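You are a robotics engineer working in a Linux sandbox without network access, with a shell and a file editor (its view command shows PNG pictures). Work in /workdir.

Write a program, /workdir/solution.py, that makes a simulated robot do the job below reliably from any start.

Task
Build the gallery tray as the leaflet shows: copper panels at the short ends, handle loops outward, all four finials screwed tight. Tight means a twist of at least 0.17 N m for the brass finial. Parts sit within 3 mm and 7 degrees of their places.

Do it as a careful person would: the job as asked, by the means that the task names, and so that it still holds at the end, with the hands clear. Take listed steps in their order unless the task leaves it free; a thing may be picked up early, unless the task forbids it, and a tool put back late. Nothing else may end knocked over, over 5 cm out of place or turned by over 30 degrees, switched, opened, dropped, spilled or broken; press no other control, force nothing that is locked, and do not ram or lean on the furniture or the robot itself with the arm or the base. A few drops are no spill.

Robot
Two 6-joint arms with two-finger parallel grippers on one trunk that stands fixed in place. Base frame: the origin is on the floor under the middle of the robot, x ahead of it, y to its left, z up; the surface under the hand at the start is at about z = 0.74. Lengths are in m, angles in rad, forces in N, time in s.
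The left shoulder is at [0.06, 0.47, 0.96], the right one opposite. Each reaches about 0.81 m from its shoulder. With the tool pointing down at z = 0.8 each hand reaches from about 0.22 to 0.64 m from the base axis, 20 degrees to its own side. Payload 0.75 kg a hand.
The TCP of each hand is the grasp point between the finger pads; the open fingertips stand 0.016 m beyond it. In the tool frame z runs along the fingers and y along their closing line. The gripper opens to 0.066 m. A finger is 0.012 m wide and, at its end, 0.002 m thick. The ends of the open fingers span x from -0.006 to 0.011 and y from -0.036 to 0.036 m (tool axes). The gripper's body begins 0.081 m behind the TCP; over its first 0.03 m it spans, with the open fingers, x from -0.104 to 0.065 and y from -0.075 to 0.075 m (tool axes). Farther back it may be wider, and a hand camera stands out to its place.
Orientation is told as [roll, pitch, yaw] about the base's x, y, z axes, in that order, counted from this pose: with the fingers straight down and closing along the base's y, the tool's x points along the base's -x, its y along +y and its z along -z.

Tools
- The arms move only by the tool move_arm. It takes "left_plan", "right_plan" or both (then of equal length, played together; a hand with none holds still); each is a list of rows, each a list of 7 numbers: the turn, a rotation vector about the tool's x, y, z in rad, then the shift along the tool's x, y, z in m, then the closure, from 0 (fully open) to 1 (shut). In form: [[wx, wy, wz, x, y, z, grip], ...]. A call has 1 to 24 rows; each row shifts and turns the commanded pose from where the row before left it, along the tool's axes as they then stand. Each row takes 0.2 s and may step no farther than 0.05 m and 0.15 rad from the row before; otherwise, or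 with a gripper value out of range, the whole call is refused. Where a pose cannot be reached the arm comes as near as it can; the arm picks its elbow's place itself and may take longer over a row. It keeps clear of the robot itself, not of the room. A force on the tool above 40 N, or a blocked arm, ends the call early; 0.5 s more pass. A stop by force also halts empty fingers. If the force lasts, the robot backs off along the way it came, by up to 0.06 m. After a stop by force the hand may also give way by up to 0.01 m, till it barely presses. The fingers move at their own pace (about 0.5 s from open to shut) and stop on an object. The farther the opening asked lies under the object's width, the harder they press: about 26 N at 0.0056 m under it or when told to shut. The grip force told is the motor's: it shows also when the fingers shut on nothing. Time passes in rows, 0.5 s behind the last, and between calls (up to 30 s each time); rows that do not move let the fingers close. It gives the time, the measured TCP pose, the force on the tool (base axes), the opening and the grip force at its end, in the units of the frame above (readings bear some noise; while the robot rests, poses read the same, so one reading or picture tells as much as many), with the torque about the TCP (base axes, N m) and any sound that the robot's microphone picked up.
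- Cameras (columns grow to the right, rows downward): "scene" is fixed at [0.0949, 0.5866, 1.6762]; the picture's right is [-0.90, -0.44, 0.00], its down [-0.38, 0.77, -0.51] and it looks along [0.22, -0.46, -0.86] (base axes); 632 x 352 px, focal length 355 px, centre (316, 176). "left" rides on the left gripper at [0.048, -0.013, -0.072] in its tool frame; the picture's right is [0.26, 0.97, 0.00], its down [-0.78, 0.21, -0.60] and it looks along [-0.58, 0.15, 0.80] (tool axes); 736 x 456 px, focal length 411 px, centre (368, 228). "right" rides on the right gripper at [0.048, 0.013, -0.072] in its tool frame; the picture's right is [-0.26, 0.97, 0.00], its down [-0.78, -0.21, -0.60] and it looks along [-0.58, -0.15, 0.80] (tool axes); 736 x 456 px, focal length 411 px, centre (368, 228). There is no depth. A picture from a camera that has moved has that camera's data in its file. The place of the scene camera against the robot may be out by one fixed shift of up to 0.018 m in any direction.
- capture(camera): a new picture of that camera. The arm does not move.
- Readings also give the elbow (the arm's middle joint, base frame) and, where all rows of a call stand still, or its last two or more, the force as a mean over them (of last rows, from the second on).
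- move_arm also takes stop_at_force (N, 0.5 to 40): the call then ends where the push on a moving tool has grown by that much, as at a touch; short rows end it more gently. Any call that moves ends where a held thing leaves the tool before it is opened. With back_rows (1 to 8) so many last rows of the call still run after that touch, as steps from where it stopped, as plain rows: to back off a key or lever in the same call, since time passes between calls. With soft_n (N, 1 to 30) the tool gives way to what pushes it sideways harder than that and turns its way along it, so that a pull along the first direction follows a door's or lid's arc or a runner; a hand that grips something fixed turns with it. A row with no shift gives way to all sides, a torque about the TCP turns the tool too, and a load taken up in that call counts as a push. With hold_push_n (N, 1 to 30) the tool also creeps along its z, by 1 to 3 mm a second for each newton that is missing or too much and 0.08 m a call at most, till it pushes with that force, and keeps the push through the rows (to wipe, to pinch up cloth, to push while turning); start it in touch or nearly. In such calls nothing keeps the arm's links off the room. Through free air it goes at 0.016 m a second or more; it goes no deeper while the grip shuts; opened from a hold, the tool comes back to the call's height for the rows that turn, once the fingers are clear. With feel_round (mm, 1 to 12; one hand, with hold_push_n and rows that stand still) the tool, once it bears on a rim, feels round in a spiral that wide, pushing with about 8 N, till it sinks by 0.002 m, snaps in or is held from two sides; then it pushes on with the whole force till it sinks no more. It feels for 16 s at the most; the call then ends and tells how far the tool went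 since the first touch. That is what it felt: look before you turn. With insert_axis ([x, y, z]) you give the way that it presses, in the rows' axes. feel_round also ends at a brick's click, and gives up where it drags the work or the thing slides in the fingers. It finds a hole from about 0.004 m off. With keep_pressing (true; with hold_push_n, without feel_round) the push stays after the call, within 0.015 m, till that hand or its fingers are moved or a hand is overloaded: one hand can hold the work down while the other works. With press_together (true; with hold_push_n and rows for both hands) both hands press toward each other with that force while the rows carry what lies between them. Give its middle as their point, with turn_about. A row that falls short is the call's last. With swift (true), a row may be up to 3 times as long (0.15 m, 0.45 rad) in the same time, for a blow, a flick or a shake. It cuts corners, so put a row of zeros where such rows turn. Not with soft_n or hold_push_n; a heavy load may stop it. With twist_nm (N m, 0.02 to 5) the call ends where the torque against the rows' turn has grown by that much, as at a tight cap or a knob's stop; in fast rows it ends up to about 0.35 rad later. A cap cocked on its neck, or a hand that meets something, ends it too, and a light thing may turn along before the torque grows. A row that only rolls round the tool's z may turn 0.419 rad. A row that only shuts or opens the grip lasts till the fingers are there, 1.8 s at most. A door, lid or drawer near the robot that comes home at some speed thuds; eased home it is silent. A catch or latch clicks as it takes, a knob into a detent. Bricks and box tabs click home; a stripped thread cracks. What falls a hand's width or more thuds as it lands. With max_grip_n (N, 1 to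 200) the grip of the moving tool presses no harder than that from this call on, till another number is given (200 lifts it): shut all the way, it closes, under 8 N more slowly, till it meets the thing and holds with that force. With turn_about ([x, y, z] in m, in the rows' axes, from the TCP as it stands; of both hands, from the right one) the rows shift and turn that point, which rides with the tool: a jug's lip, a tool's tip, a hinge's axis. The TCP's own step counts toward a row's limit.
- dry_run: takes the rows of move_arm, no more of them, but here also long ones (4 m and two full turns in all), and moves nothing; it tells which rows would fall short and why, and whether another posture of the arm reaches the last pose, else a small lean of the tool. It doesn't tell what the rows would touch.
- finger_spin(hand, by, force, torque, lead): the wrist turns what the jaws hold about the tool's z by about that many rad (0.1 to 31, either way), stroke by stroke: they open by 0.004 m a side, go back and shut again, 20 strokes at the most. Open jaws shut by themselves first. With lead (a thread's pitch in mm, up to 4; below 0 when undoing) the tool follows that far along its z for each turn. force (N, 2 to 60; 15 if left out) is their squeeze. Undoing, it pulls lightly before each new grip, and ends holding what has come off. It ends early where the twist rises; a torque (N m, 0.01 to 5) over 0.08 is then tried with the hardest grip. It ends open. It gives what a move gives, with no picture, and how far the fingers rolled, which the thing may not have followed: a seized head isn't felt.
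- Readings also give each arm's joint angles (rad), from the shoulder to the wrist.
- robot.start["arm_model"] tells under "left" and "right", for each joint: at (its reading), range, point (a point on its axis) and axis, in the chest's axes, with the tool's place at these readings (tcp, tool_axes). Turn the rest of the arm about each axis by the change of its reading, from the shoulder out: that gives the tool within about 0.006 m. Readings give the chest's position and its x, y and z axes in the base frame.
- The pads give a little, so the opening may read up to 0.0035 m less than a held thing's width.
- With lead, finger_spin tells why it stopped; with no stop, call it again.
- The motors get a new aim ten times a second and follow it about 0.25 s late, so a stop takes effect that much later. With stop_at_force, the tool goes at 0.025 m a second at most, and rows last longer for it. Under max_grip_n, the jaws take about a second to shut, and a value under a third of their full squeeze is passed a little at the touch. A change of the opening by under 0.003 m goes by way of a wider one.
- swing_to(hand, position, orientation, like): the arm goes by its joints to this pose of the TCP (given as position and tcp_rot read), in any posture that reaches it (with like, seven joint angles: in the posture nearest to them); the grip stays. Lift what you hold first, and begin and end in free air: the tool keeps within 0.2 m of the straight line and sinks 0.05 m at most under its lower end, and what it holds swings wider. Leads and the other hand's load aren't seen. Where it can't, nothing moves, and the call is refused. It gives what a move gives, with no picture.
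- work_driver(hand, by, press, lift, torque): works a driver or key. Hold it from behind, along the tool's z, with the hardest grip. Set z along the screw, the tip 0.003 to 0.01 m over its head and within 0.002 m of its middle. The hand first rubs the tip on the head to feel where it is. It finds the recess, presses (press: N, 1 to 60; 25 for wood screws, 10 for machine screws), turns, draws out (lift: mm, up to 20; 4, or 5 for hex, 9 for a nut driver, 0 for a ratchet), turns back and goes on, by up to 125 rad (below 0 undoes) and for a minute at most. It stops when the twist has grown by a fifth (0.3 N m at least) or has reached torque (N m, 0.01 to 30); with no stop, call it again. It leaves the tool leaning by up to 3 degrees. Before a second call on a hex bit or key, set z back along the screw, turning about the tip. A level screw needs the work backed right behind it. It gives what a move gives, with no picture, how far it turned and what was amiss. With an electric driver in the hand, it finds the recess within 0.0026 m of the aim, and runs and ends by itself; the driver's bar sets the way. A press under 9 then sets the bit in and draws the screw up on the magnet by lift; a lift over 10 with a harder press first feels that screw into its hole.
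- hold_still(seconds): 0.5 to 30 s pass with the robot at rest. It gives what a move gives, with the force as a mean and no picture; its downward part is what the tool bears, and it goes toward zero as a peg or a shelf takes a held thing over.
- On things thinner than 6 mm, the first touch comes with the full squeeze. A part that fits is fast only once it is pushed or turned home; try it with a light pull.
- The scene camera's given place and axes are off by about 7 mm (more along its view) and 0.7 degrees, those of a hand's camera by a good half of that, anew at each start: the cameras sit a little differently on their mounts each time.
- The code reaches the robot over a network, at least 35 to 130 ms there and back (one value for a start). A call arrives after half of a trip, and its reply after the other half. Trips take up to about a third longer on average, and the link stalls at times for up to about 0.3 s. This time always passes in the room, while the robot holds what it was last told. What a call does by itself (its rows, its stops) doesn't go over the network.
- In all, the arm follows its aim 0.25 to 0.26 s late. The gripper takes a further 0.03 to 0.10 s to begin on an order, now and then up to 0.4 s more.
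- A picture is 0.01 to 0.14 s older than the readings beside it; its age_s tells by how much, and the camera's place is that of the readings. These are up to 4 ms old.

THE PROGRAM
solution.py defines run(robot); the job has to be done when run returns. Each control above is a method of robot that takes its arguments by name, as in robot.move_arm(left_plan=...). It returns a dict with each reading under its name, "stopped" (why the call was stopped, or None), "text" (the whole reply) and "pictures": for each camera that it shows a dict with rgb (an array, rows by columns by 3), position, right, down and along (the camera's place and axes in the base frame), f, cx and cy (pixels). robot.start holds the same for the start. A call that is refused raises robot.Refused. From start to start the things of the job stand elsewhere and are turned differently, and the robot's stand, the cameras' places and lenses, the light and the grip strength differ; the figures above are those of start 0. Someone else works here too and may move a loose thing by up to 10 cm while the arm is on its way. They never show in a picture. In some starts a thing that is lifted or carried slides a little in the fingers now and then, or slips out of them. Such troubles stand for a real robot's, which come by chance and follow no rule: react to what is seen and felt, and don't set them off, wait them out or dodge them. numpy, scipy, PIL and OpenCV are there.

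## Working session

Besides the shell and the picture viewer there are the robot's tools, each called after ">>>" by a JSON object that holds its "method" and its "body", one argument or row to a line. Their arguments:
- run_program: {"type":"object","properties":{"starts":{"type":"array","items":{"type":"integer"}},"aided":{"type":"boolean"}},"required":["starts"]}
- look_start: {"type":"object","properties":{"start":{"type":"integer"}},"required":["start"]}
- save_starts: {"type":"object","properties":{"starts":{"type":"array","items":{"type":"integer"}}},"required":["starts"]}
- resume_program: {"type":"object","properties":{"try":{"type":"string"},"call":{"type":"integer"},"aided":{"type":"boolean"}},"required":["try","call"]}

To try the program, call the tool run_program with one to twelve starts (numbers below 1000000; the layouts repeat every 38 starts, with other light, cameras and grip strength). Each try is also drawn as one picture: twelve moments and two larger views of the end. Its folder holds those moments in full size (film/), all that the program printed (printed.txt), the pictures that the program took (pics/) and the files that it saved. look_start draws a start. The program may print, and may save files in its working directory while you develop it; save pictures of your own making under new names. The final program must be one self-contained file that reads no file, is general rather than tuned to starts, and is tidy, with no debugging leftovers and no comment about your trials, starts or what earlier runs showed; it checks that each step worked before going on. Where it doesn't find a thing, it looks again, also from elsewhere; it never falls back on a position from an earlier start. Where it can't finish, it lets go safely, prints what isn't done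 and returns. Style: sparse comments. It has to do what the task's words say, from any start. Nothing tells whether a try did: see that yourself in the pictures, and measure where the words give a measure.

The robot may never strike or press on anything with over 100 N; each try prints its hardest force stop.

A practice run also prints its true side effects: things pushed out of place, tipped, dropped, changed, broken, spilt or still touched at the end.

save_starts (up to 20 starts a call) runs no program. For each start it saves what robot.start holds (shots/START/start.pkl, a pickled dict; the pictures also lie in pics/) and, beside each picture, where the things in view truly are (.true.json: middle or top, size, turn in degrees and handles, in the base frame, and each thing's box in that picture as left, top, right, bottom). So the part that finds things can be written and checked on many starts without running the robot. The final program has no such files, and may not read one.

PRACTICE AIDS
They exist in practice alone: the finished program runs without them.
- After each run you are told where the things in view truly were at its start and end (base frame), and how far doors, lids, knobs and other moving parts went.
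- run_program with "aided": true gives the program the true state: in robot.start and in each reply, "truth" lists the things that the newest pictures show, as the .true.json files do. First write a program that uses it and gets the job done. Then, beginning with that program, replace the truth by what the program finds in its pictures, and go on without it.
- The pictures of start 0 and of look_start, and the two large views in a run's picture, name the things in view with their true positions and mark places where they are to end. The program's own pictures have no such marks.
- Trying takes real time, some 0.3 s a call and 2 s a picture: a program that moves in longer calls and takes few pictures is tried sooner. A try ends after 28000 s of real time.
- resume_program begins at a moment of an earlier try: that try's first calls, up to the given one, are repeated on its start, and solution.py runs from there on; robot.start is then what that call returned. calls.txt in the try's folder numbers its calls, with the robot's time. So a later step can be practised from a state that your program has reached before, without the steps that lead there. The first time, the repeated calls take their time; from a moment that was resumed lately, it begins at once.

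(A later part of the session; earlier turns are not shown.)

View /workdir/tmp/a.png

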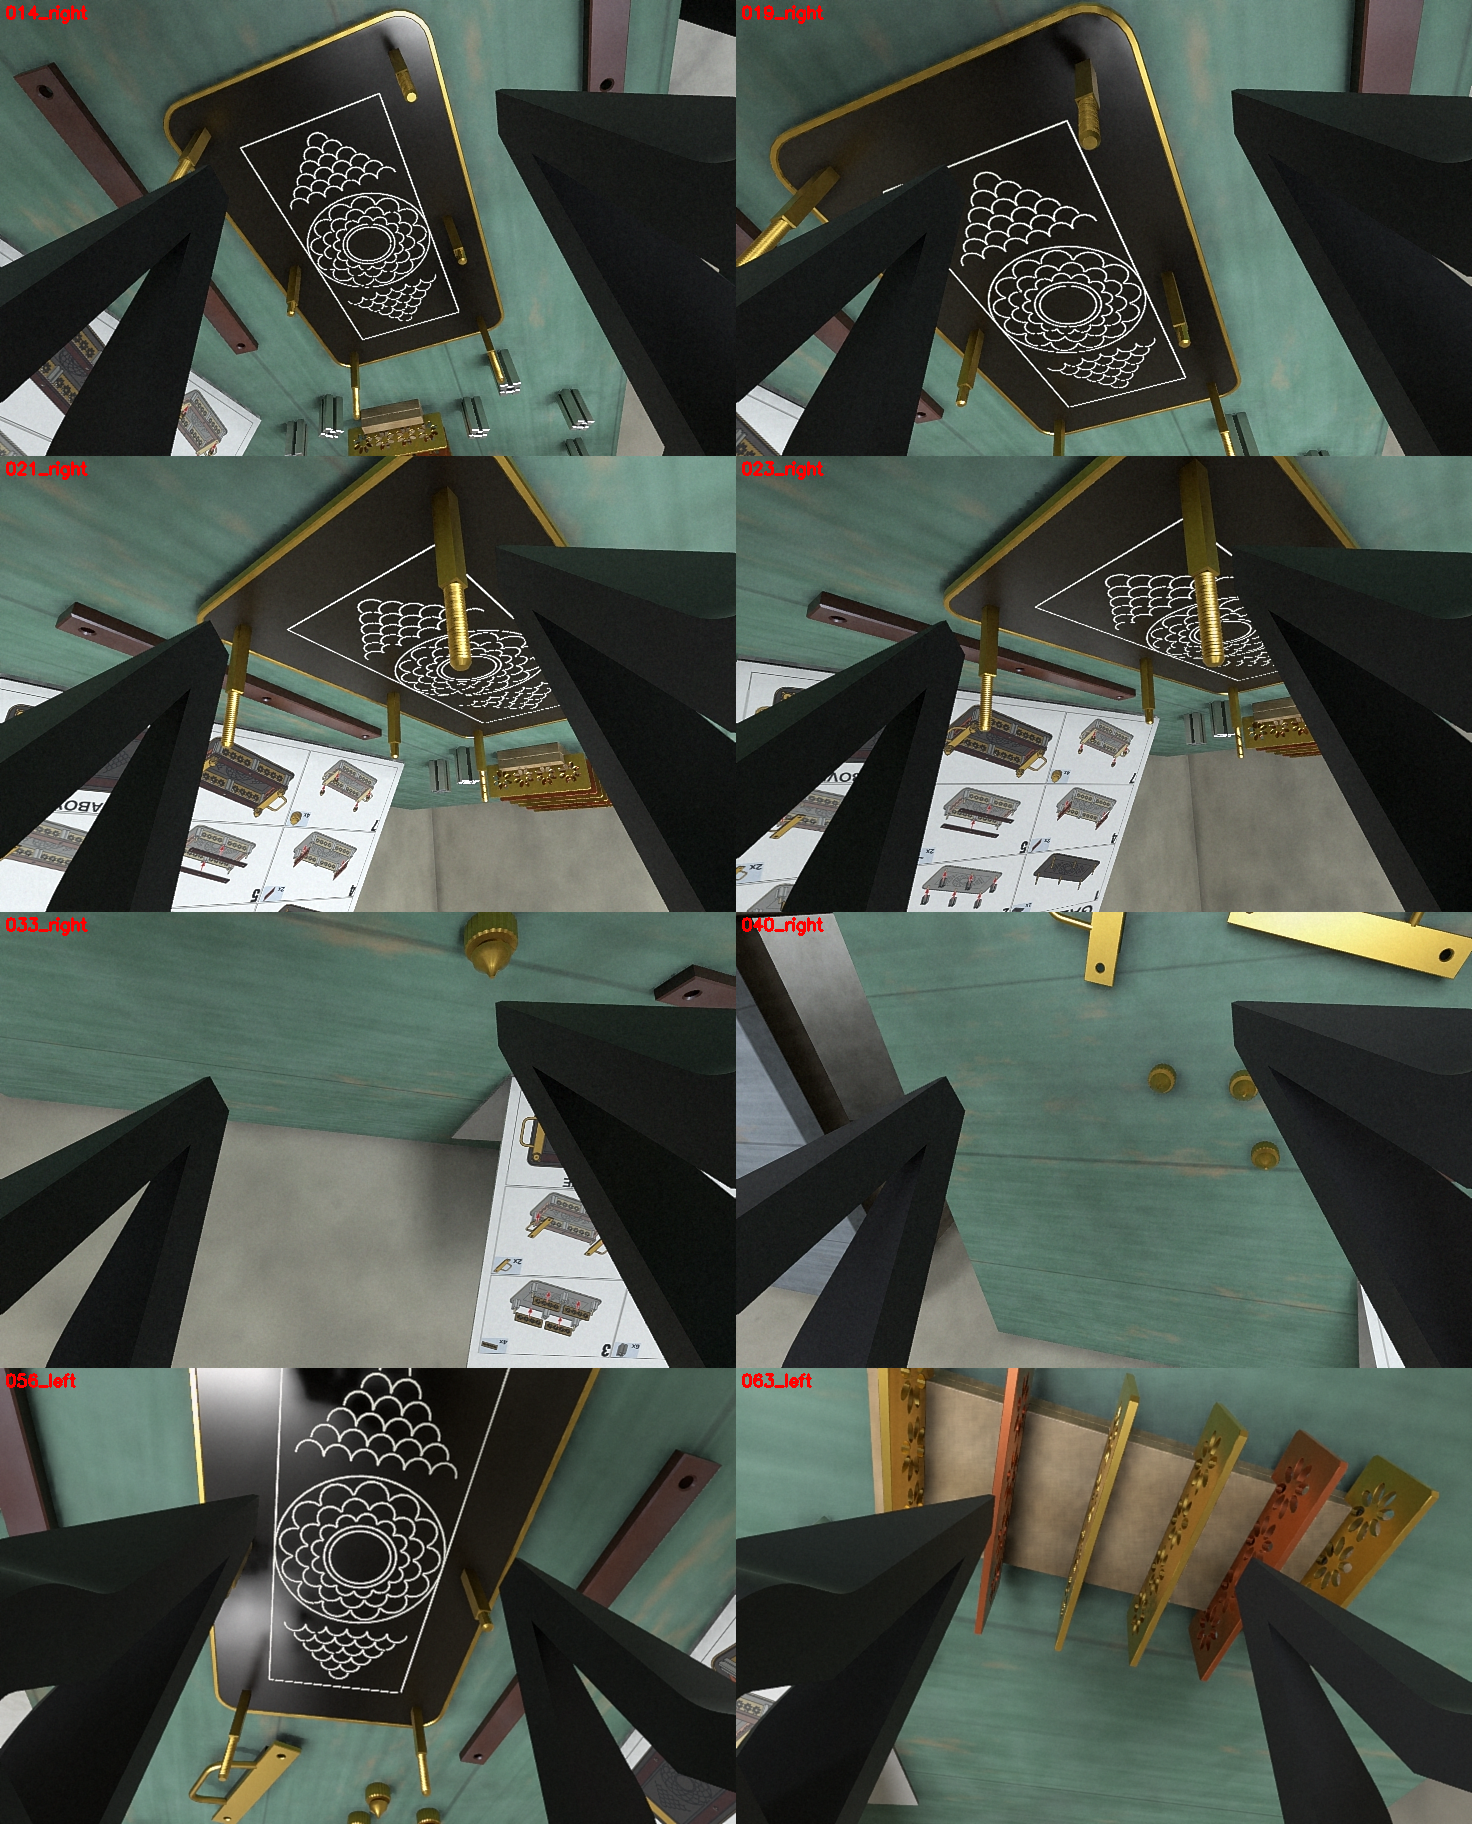

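```bash
cd /workdir; cat > dev/reach.py <<'E'
import json, numpy as np, cv2
SL=np.array([.06,.47]);SR=np.array([.06,-.47])
d=lambda p,s: np.linalg.norm(np.array(p[:2])-s)
ims=[]
for s in range(38):
    T=json.load(open(f'shots/{s}/pics/000_scene.true.json'))['things']
    tr=T[0]; c=tr['centre']
    rails=[t for t in T if 'rail' in t['name']]
    print(s,'tray',c[:2],'dL %.2f dR %.2f'%(d(c,SL),d(c,SR)),'| rails',[(t['centre'][:2],int(t['yaw']),round(float(min(d(t['centre'],SL),d(t['centre'],SR))),2)) for t in rails],
      '| post %.2f-%.2f'%tuple(f(d(t['centre'],SL) for t in T if 'post' in t['name']) for f in(min,max)),'pan %.2f'%max(d(t['centre'],SL) for t in T if 'panel' in t['name']))
    im=np.full((190,370,3),255,np.uint8); P=lambda x,y:(int((0.66-y)*300),int((0.78-x)*300))
    for S in (SL,SR): cv2.circle(im,P(*S),int(.595*300),(200,200,200))
    for t in T:
        a=np.radians(t['yaw']); u=np.array([np.cos(a),np.sin(a)])*t['size'][0]/2; v=np.array([-np.sin(a),np.cos(a)])*t['size'][1]/2; c=np.array(t['centre'][:2])
        cv2.polylines(im,[np.array([P(*(c+i*u+j*v)) for i,j in((1,1),(1,-1),(-1,-1),(-1,1))])],True,(0,0,200) if 'copper' in t['name'] else (0,0,0))
    cv2.putText(im,str(s),(5,18),0,.6,(255,0,0)); cv2.rectangle(im,(0,0),(369,189),(0,0,0)); ims.append(im)
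ims+=[ims[0]*0]*2
cv2.imwrite('tmp/a.png',np.vstack([np.hstack(ims[i:i+5]) for i in range(0,40,5)]))
E
python3 dev/reach.py
```

```text
0 tray [0.436, 0.055] dL 0.56 dR 0.65 | rails [([0.26, -0.014], -90, 0.5), ([0.581, 0.008], -93, 0.7)] | post 0.22-0.57 pan 0.46
1 tray [0.454, -0.104] dL 0.70 dR 0.54 | rails [([0.295, -0.076], -91, 0.46), ([0.605, -0.065], -83, 0.68)] | post 0.28-0.67 pan 0.58
2 tray [0.476, 0.031] dL 0.60 dR 0.65 | rails [([0.326, -0.011], -88, 0.53), ([0.648, 0.054], -88, 0.72)] | post 0.26-0.60 pan 0.49
3 tray [0.362, 0.023] dL 0.54 dR 0.58 | rails [([0.207, 0.053], -89, 0.44), ([0.509, -0.078], 94, 0.6)] | post 0.28-0.46 pan 0.43
4 tray [0.45, 0.1] dL 0.54 dR 0.69 | rails [([0.322, 0.098], -88, 0.46), ([0.623, 0.038], 101, 0.71)] | post 0.39-0.63 pan 0.53
5 tray [0.483, 0.003] dL 0.63 dR 0.63 | rails [([0.315, 0.022], 99, 0.52), ([0.611, 0.033], -88, 0.7)] | post 0.29-0.62 pan 0.57
6 tray [0.373, 0.003] dL 0.56 dR 0.57 | rails [([0.21, 0.08], -94, 0.42), ([0.524, 0.02], -76, 0.65)] | post 0.17-0.53 pan 0.44
7 tray [0.47, 0.0] dL 0.62 dR 0.62 | rails [([0.299, 0.025], -93, 0.51), ([0.611, -0.059], -89, 0.69)] | post 0.34-0.54 pan 0.58
8 tray [0.37, 0.05] dL 0.52 dR 0.61 | rails [([0.222, 0.069], -80, 0.43), ([0.523, 0.115], 89, 0.58)] | post 0.18-0.67 pan 0.42
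9 tray [0.364, 0.019] dL 0.54 dR 0.58 | rails [([0.208, 0.026], -92, 0.47), ([0.489, 0.029], -89, 0.62)] | post 0.26-0.60 pan 0.42
10 tray [0.449, -0.063] dL 0.66 dR 0.56 | rails [([0.317, -0.071], -89, 0.47), ([0.597, 0.033], -94, 0.69)] | post 0.33-0.63 pan 0.53
11 tray [0.482, -0.032] dL 0.66 dR 0.61 | rails [([0.31, -0.023], -85, 0.51), ([0.648, -0.067], -104, 0.71)] | post 0.33-0.65 pan 0.54
12 tray [0.439, -0.052] dL 0.65 dR 0.56 | rails [([0.292, -0.012], -85, 0.51), ([0.586, -0.022], 82, 0.69)] | post 0.27-0.52 pan 0.50
13 tray [0.42, 0.0] dL 0.59 dR 0.59 | rails [([0.3, 0.04], -93, 0.49), ([0.59, 0.101], 87, 0.65)] | post 0.29-0.60 pan 0.47
14 tray [0.378, -0.063] dL 0.62 dR 0.52 | rails [([0.226, -0.045], -102, 0.46), ([0.532, 0.044], 90, 0.64)] | post 0.20-0.62 pan 0.42
15 tray [0.422, 0.063] dL 0.54 dR 0.64 | rails [([0.29, 0.132], -90, 0.41), ([0.575, 0.047], -79, 0.67)] | post 0.23-0.59 pan 0.46
16 tray [0.4, -0.066] dL 0.63 dR 0.53 | rails [([0.224, -0.018], -89, 0.48), ([0.562, 0.141], 88, 0.6)] | post 0.24-0.51 pan 0.42
17 tray [0.385, 0.106] dL 0.49 dR 0.66 | rails [([0.229, 0.167], -83, 0.35), ([0.522, 0.064], -98, 0.62)] | post 0.16-0.46 pan 0.35
18 tray [0.381, -0.106] dL 0.66 dR 0.49 | rails [([0.234, -0.099], 89, 0.41), ([0.513, -0.068], -91, 0.61)] | post 0.25-0.46 pan 0.53
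19 tray [0.389, 0.043] dL 0.54 dR 0.61 | rails [([0.521, 0.062], -92, 0.62)] | post 0.23-0.54 pan 0.40
20 tray [0.41, 0.009] dL 0.58 dR 0.59 | rails [([0.264, -0.008], -96, 0.51), ([0.562, 0.023], -90, 0.67)] | post 0.28-0.65 pan 0.52
21 tray [0.444, 0.017] dL 0.59 dR 0.62 | rails [([0.3, 0.005], -84, 0.52), ([0.599, -0.181], -92, 0.61)] | post 0.31-0.65 pan 0.50
22 tray [0.362, 0.109] dL 0.47 dR 0.65 | rails [([0.22, 0.2], -89, 0.31), ([0.507, -0.01], 96, 0.64)] | post 0.19-0.48 pan 0.38
23 tray [0.438, -0.064] dL 0.65 dR 0.55 | rails [([0.254, -0.078], -89, 0.44), ([0.61, -0.104], 98, 0.66)] | post 0.21-0.63 pan 0.54
24 tray [0.371, -0.022] dL 0.58 dR 0.55 | rails [([0.229, -0.061], -83, 0.44), ([0.509, -0.018], -94, 0.64)] | post 0.19-0.67 pan 0.43
25 tray [0.496, 0.055] dL 0.60 dR 0.68 | rails [([0.354, 0.029], -91, 0.53), ([0.647, 0.143], -86, 0.67)] | post 0.28-0.40 pan 0.50
26 tray [0.354, -0.018] dL 0.57 dR 0.54 | rails [([0.339, 0.177], -178, 0.4), ([0.542, 0.048], -92, 0.64)] | post 0.23-0.47 pan 0.43
27 tray [0.369, 0.09] dL 0.49 dR 0.64 | rails [([0.235, -0.011], -94, 0.49), ([0.51, 0.027], -93, 0.63)] | post 0.21-0.53 pan 0.42
28 tray [0.406, 0.01] dL 0.58 dR 0.59 | rails [([0.266, 0.058], -92, 0.46), ([0.591, 0.013], -90, 0.7)] | post 0.26-0.63 pan 0.49
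29 tray [0.418, 0.103] dL 0.51 dR 0.68 | rails [([0.271, 0.132], -93, 0.4), ([0.568, 0.023], -91, 0.68)] | post 0.26-0.55 pan 0.47
30 tray [0.39, 0.075] dL 0.51 dR 0.64 | rails [([0.223, 0.067], -98, 0.43), ([0.519, 0.124], -91, 0.57)] | post 0.23-0.52 pan 0.42
31 tray [0.37, 0.116] dL 0.47 dR 0.66 | rails [([0.213, 0.12], -97, 0.38), ([0.539, 0.146], -107, 0.58)] | post 0.19-0.49 pan 0.41
32 tray [0.384, 0.034] dL 0.54 dR 0.60 | rails [([0.518, 0.021], -95, 0.64)] | post 0.18-0.53 pan 0.40
33 tray [0.359, -0.048] dL 0.60 dR 0.52 | rails [([0.512, -0.047], -81, 0.62)] | post 0.25-0.50 pan 0.47
34 tray [0.361, 0.053] dL 0.51 dR 0.60 | rails [([0.219, 0.032], -82, 0.47), ([0.503, 0.063], -84, 0.6)] | post 0.18-0.54 pan 0.43
35 tray [0.399, -0.006] dL 0.58 dR 0.57 | rails [([0.266, -0.039], -88, 0.48), ([0.575, 0.06], -101, 0.66)] | post 0.19-0.51 pan 0.47
36 tray [0.386, 0.034] dL 0.54 dR 0.60 | rails [([0.256, 0.122], -91, 0.4), ([0.597, 0.005], -89, 0.71)] | post 0.23-0.68 pan 0.48
37 tray [0.479, 0.051] dL 0.59 dR 0.67 | rails [([0.352, 0.093], 89, 0.48), ([0.607, 0.046], -93, 0.69)] | post 0.33-0.65 pan 0.52
```

View /workdir/tmp/a.png

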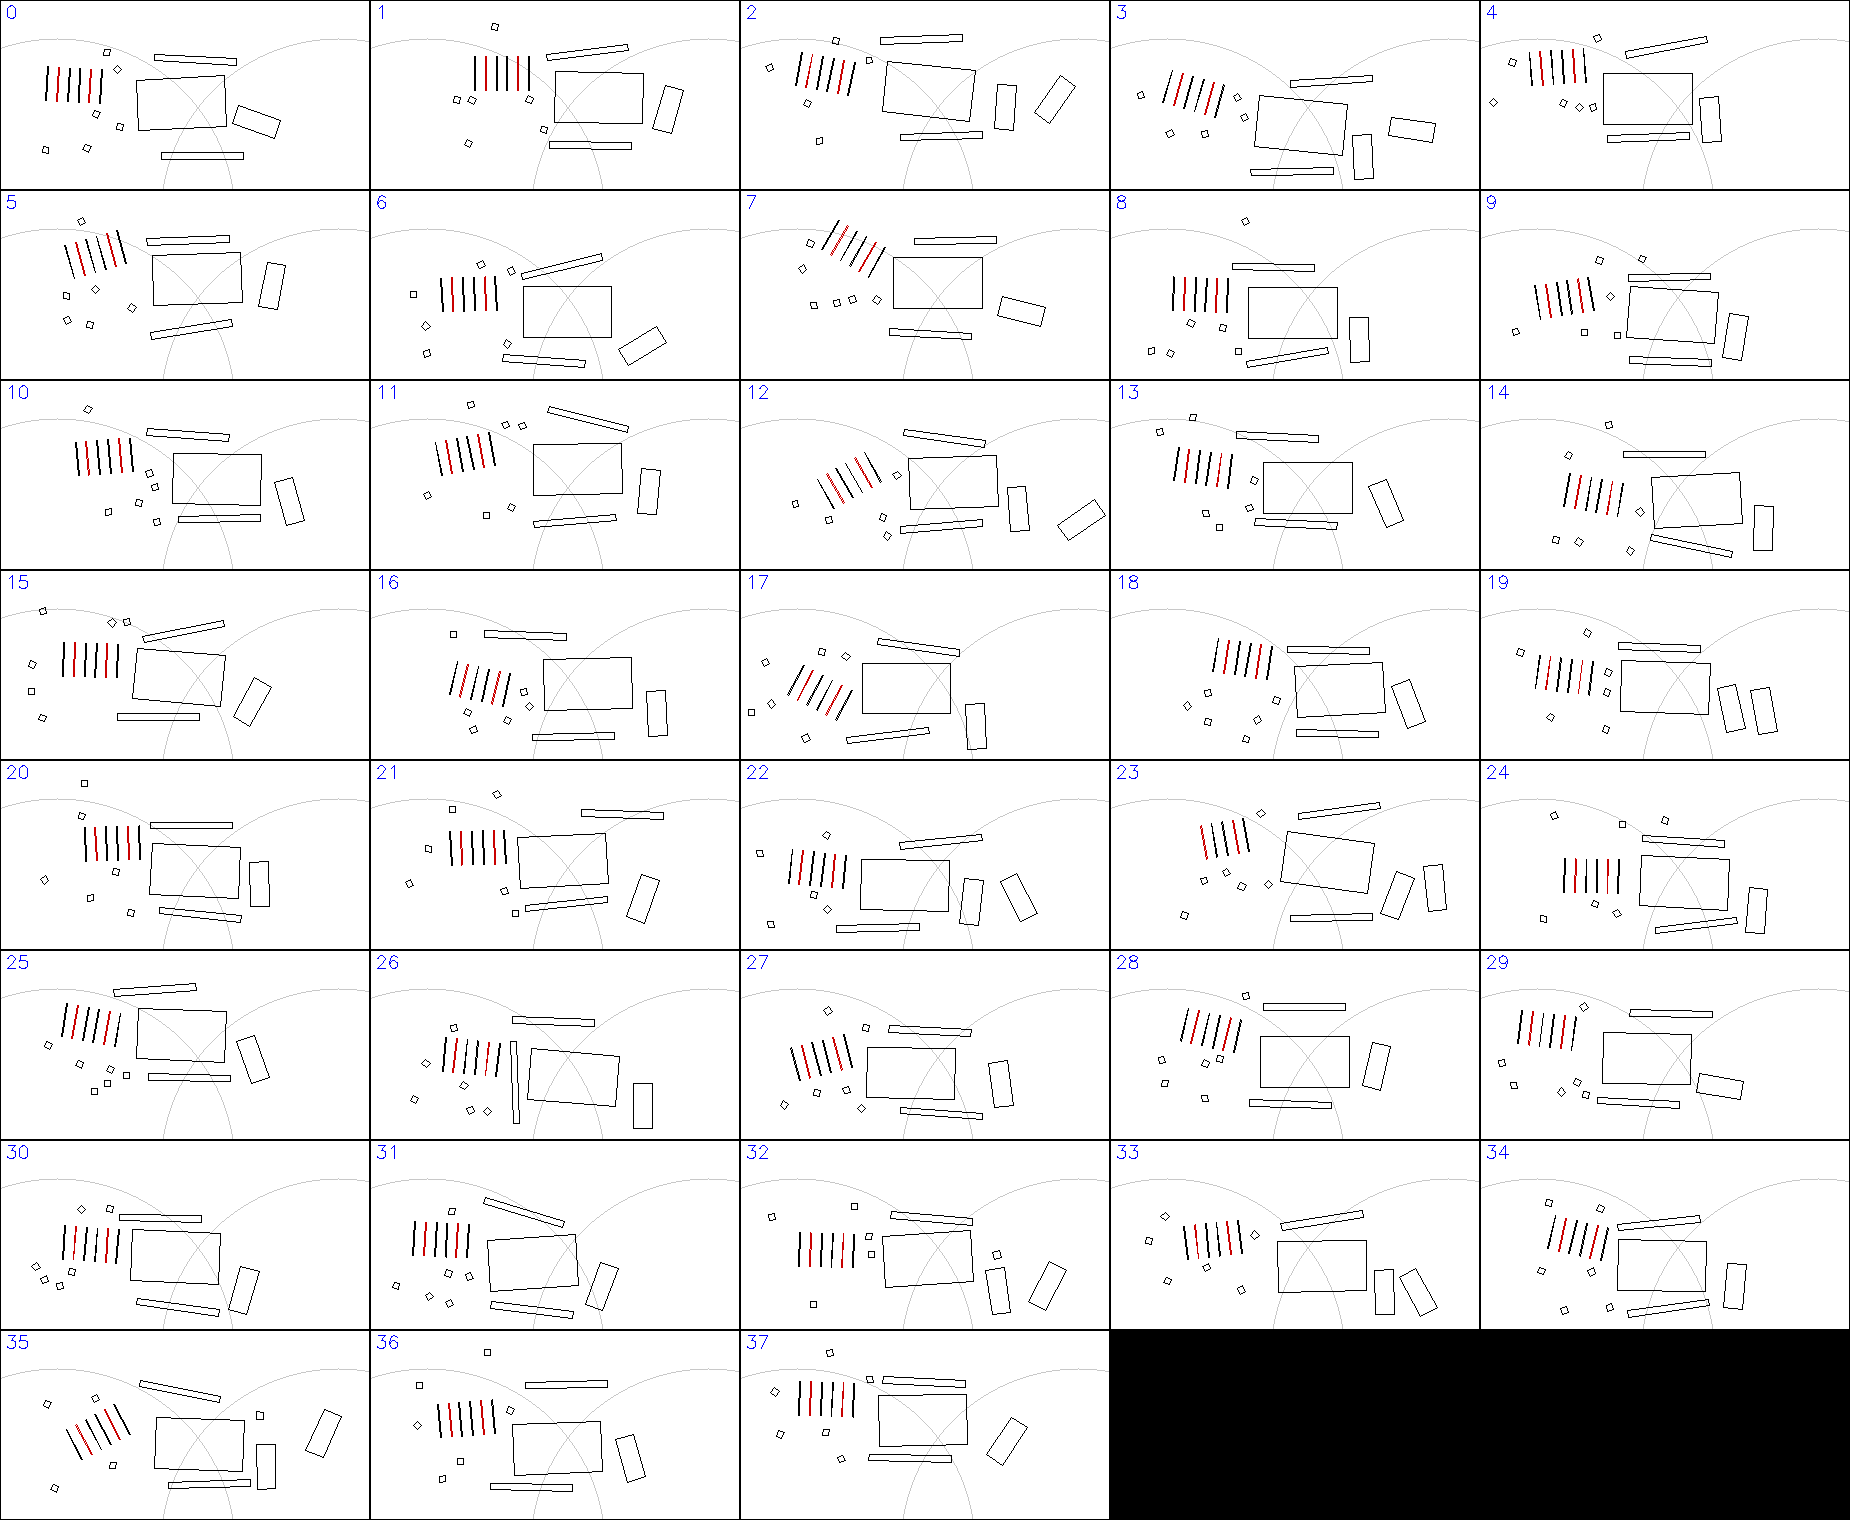

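```bash
cd /workdir; cat > dev/lib0.py <<'E'
import numpy as np, time, pickle, os
from scipy.spatial.transform import Rotation as Rot
R0=np.diag([-1.,1,-1])
def Rz(a): c,s=np.cos(a),np.sin(a); return np.array([[c,-s,0],[s,c,0],[0,0,1.]])
def Ry(a): c,s=np.cos(a),np.sin(a); return np.array([[c,0,s],[0,1.,0],[-s,0,c]])
def Rx(a): c,s=np.cos(a),np.sin(a); return np.array([[1.,0,0],[0,c,-s],[0,s,c]])
def SE(R=np.eye(3),p=(0,0,0)):
    T=np.eye(4);T[:3,:3]=R;T[:3,3]=p;return T
inv=np.linalg.inv
rv=lambda R: Rot.from_matrix(R[:3,:3]).as_rotvec()
ex=lambda w: Rot.from_rotvec(w).as_matrix()
SH={'left':np.array([.06,.47,.96]),'right':np.array([.06,-.47,.96])}
LU=np.hypot(.06,.3);AU=np.arctan2(.06,.3);LF=.3;LT=.1997
def fk(h,q):
    A=Rz(q[0]);B=A@Ry(q[1]);C=B@Ry(q[2]);R=C@Rz(q[3])@Ry(q[4])@Rz(q[5])
    return SE(R,SH[h]+B@[.06,0,.3]+C[:,2]*LF+R[:,2]*LT)
def ik(h,T):
    w=T[:3,3]-LT*T[:3,2]-SH[h];d=np.linalg.norm(w)
    if d>.604 or d<.1: return None
    q0=np.arctan2(w[1],w[0]);e=np.arctan2(np.hypot(*w[:2]),w[2])
    q1=e-np.arccos((LU**2+d*d-LF**2)/(2*LU*d))-AU
    q2=e+np.arccos((LF**2+d*d-LU**2)/(2*LF*d))-q1
    M=(Rz(q0)@Ry(q1+q2)).T@T[:3,:3]
    return np.array([q0,q1,q2,np.arctan2(M[1,2],M[0,2]),np.arccos(np.clip(M[2,2],-1,1)),np.arctan2(M[2,1],-M[2,0])])
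def pose(r,h): return SE(Rot.from_euler('xyz',r[h+'_tcp_rot']).as_matrix()@R0,r[h+'_position'])
def joints(r,h):
    s=1 if h=='right' else -1
    return np.array(r[h+'_joint angles'])[[0,1,3,4,5,6]]*[s,1,1,s,1,s]
def tool(p,yaw=0,tilt=0,roll=0):
    return SE(Rz(np.radians(yaw))@Ry(-np.radians(tilt))@Rx(np.radians(roll))@R0,p)
LOG=[]
class Arm:
    def __init__(s,robot,h):
        s.robot=robot; s.h=h; s.T=pose(robot.start,h); s.g=0; s.r=robot.start
    def sync(s,T=None):
        if T is not None: s.T=T
        s.r=s.robot.swing_to(hand=s.h,position=s.T[:3,3].tolist(),orientation=Rot.from_matrix(s.T[:3,:3]@R0).as_euler('xyz').tolist())
        s.log('sync')
    def log(s,k,**kw):
        LOG.append(dict(k=k,h=s.h,cmd=s.T.copy(),g=s.g,r={a:b for a,b in s.r.items() if a not in('pictures','truth')},**kw))
    def path(s,Ts,**kw):
        for i in range(0,len(Ts),24):
            rows=[]
            for T in Ts[i:i+24]:
                D=inv(s.T)@T; rows.append([float(v) for v in (*rv(D),*D[:3,3],s.g)]); s.T=T
            s.r=s.robot.move_arm(**{s.h+'_plan':rows},**kw); s.log('move')
            if s.r['stopped']: print('STOP',s.r['stopped']); break
        return s.r
    def goj(s,T):
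        a,b=ik(s.h,s.T),ik(s.h,T);n=1
        while True:
            Ts=[fk(s.h,a+(b-a)*u) for u in np.linspace(0,1,n+1)]
            if all(np.linalg.norm(rv(inv(A)@B))<.145 and np.linalg.norm((A-B)[:3,3])<.045 for A,B in zip(Ts,Ts[1:])): break
            n+=1
        return s.path(Ts[1:]+[T])
    def go(s,T,g=None,step=.04,hold=0,**kw):
        if g is not None: s.g=g
        w=rv(inv(s.T)@T);d=(T-s.T)[:3,3]
        n=int(max(1,np.ceil(np.linalg.norm(d)/step),np.ceil(np.linalg.norm(w)/0.14)))
        return s.path([SE(s.T[:3,:3]@ex(w*u),s.T[:3,3]+d*u) for u in np.arange(1,n+1)/n]+[T]*hold,**kw)
    def still(s,t=.5):
        s.r=s.robot.hold_still(seconds=t); s.log('still')
    def pic(s,tag=''):
        r=s.robot.capture(camera=s.h); s.log('pic',pic=r['pictures'][s.h],truth=r.get('truth'),tag=tag)
    def show(s,tag=''):
        M=pose(s.r,s.h)
        print(tag,s.h,'p',M[:3,3].round(4),'err',((M-s.T)[:3,3]*1e3).round(1),'dq mrad',((ik(s.h,s.T)-ik(s.h,M))*1e3).round(1),s.r[s.h+'_ft_force'],s.r[s.h+'_finger_gap'],s.r['time'])
def save(): pickle.dump(LOG,open('log.pkl','wb'))
E
cat > dev/e3.py <<'E'
def run(robot):
    print(os.getcwd(),os.cpu_count(),os.popen('date').read())
    L=Arm(robot,'left');R=Arm(robot,'right')
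    c=np.array(robot.start['truth'][0]['centre']) if isinstance(robot.start['truth'],list) else np.array(robot.start['truth']['things'][0]['centre'])
    park={'left':tool([.33,.42,.95]),'right':tool([.33,-.42,.95])}
    L.sync(park['left']);R.sync(park['right']);L.show();R.show()
    print(robot.dry_run(left_plan=[[0,0,0,0,0,0,0]])['text'])
    print(robot.dry_run(left_plan=[[0,0,0,-.6,0,0,0]]))
    rng=np.random.default_rng(int(c[0]*1000))
    for A in (L,R):
        sg=1 if A.h=='right' else -1
        n=0;Ts=[]
        while n<22:
            T=tool([0,0,0],sg*45+rng.uniform(-150,150),rng.uniform(-20,35),rng.uniform(-15,15))
            ray=T[:3,:3]@np.array([-.45,-.12*sg,.88]);dist=rng.uniform(.2,.33)
            cam=np.array([c[0],c[1]-sg*rng.uniform(0,.05),.746])-ray*dist
            T[:3,3]=cam-T[:3,:3]@[.048,.013*sg,-.072]
            q=ik(A.h,T)
            if q is None or q[2]<.75 or q[4]<.5 or abs(q[5])>2.8 or T[2,3]<.86 or T[0,3]>c[0]+.1: continue
            n+=1;Ts.append((q[5]+rng.normal()*.5,T))
        for _,T in sorted(Ts,key=lambda x:x[0]):
            A.goj(T);A.show();A.still();A.show('  still');A.pic('cal')
        T=tool([c[0]-.04,c[1]-sg*.1,.88],sg*70,5);A.goj(T);A.still();A.pic('step')
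        for ax in range(3):
            for d in (1,1,1,1,-1,-1,-1,-1):
                T=T.copy();T[ax,3]+=d*.004;A.go(T,step=.002,hold=1);A.show('step');A.pic('step')
        A.goj(park[A.h])
    save();print(os.popen('date').read())
E
cat dev/lib0.py dev/e3.py > solution.py
```

```text
(no output)
```

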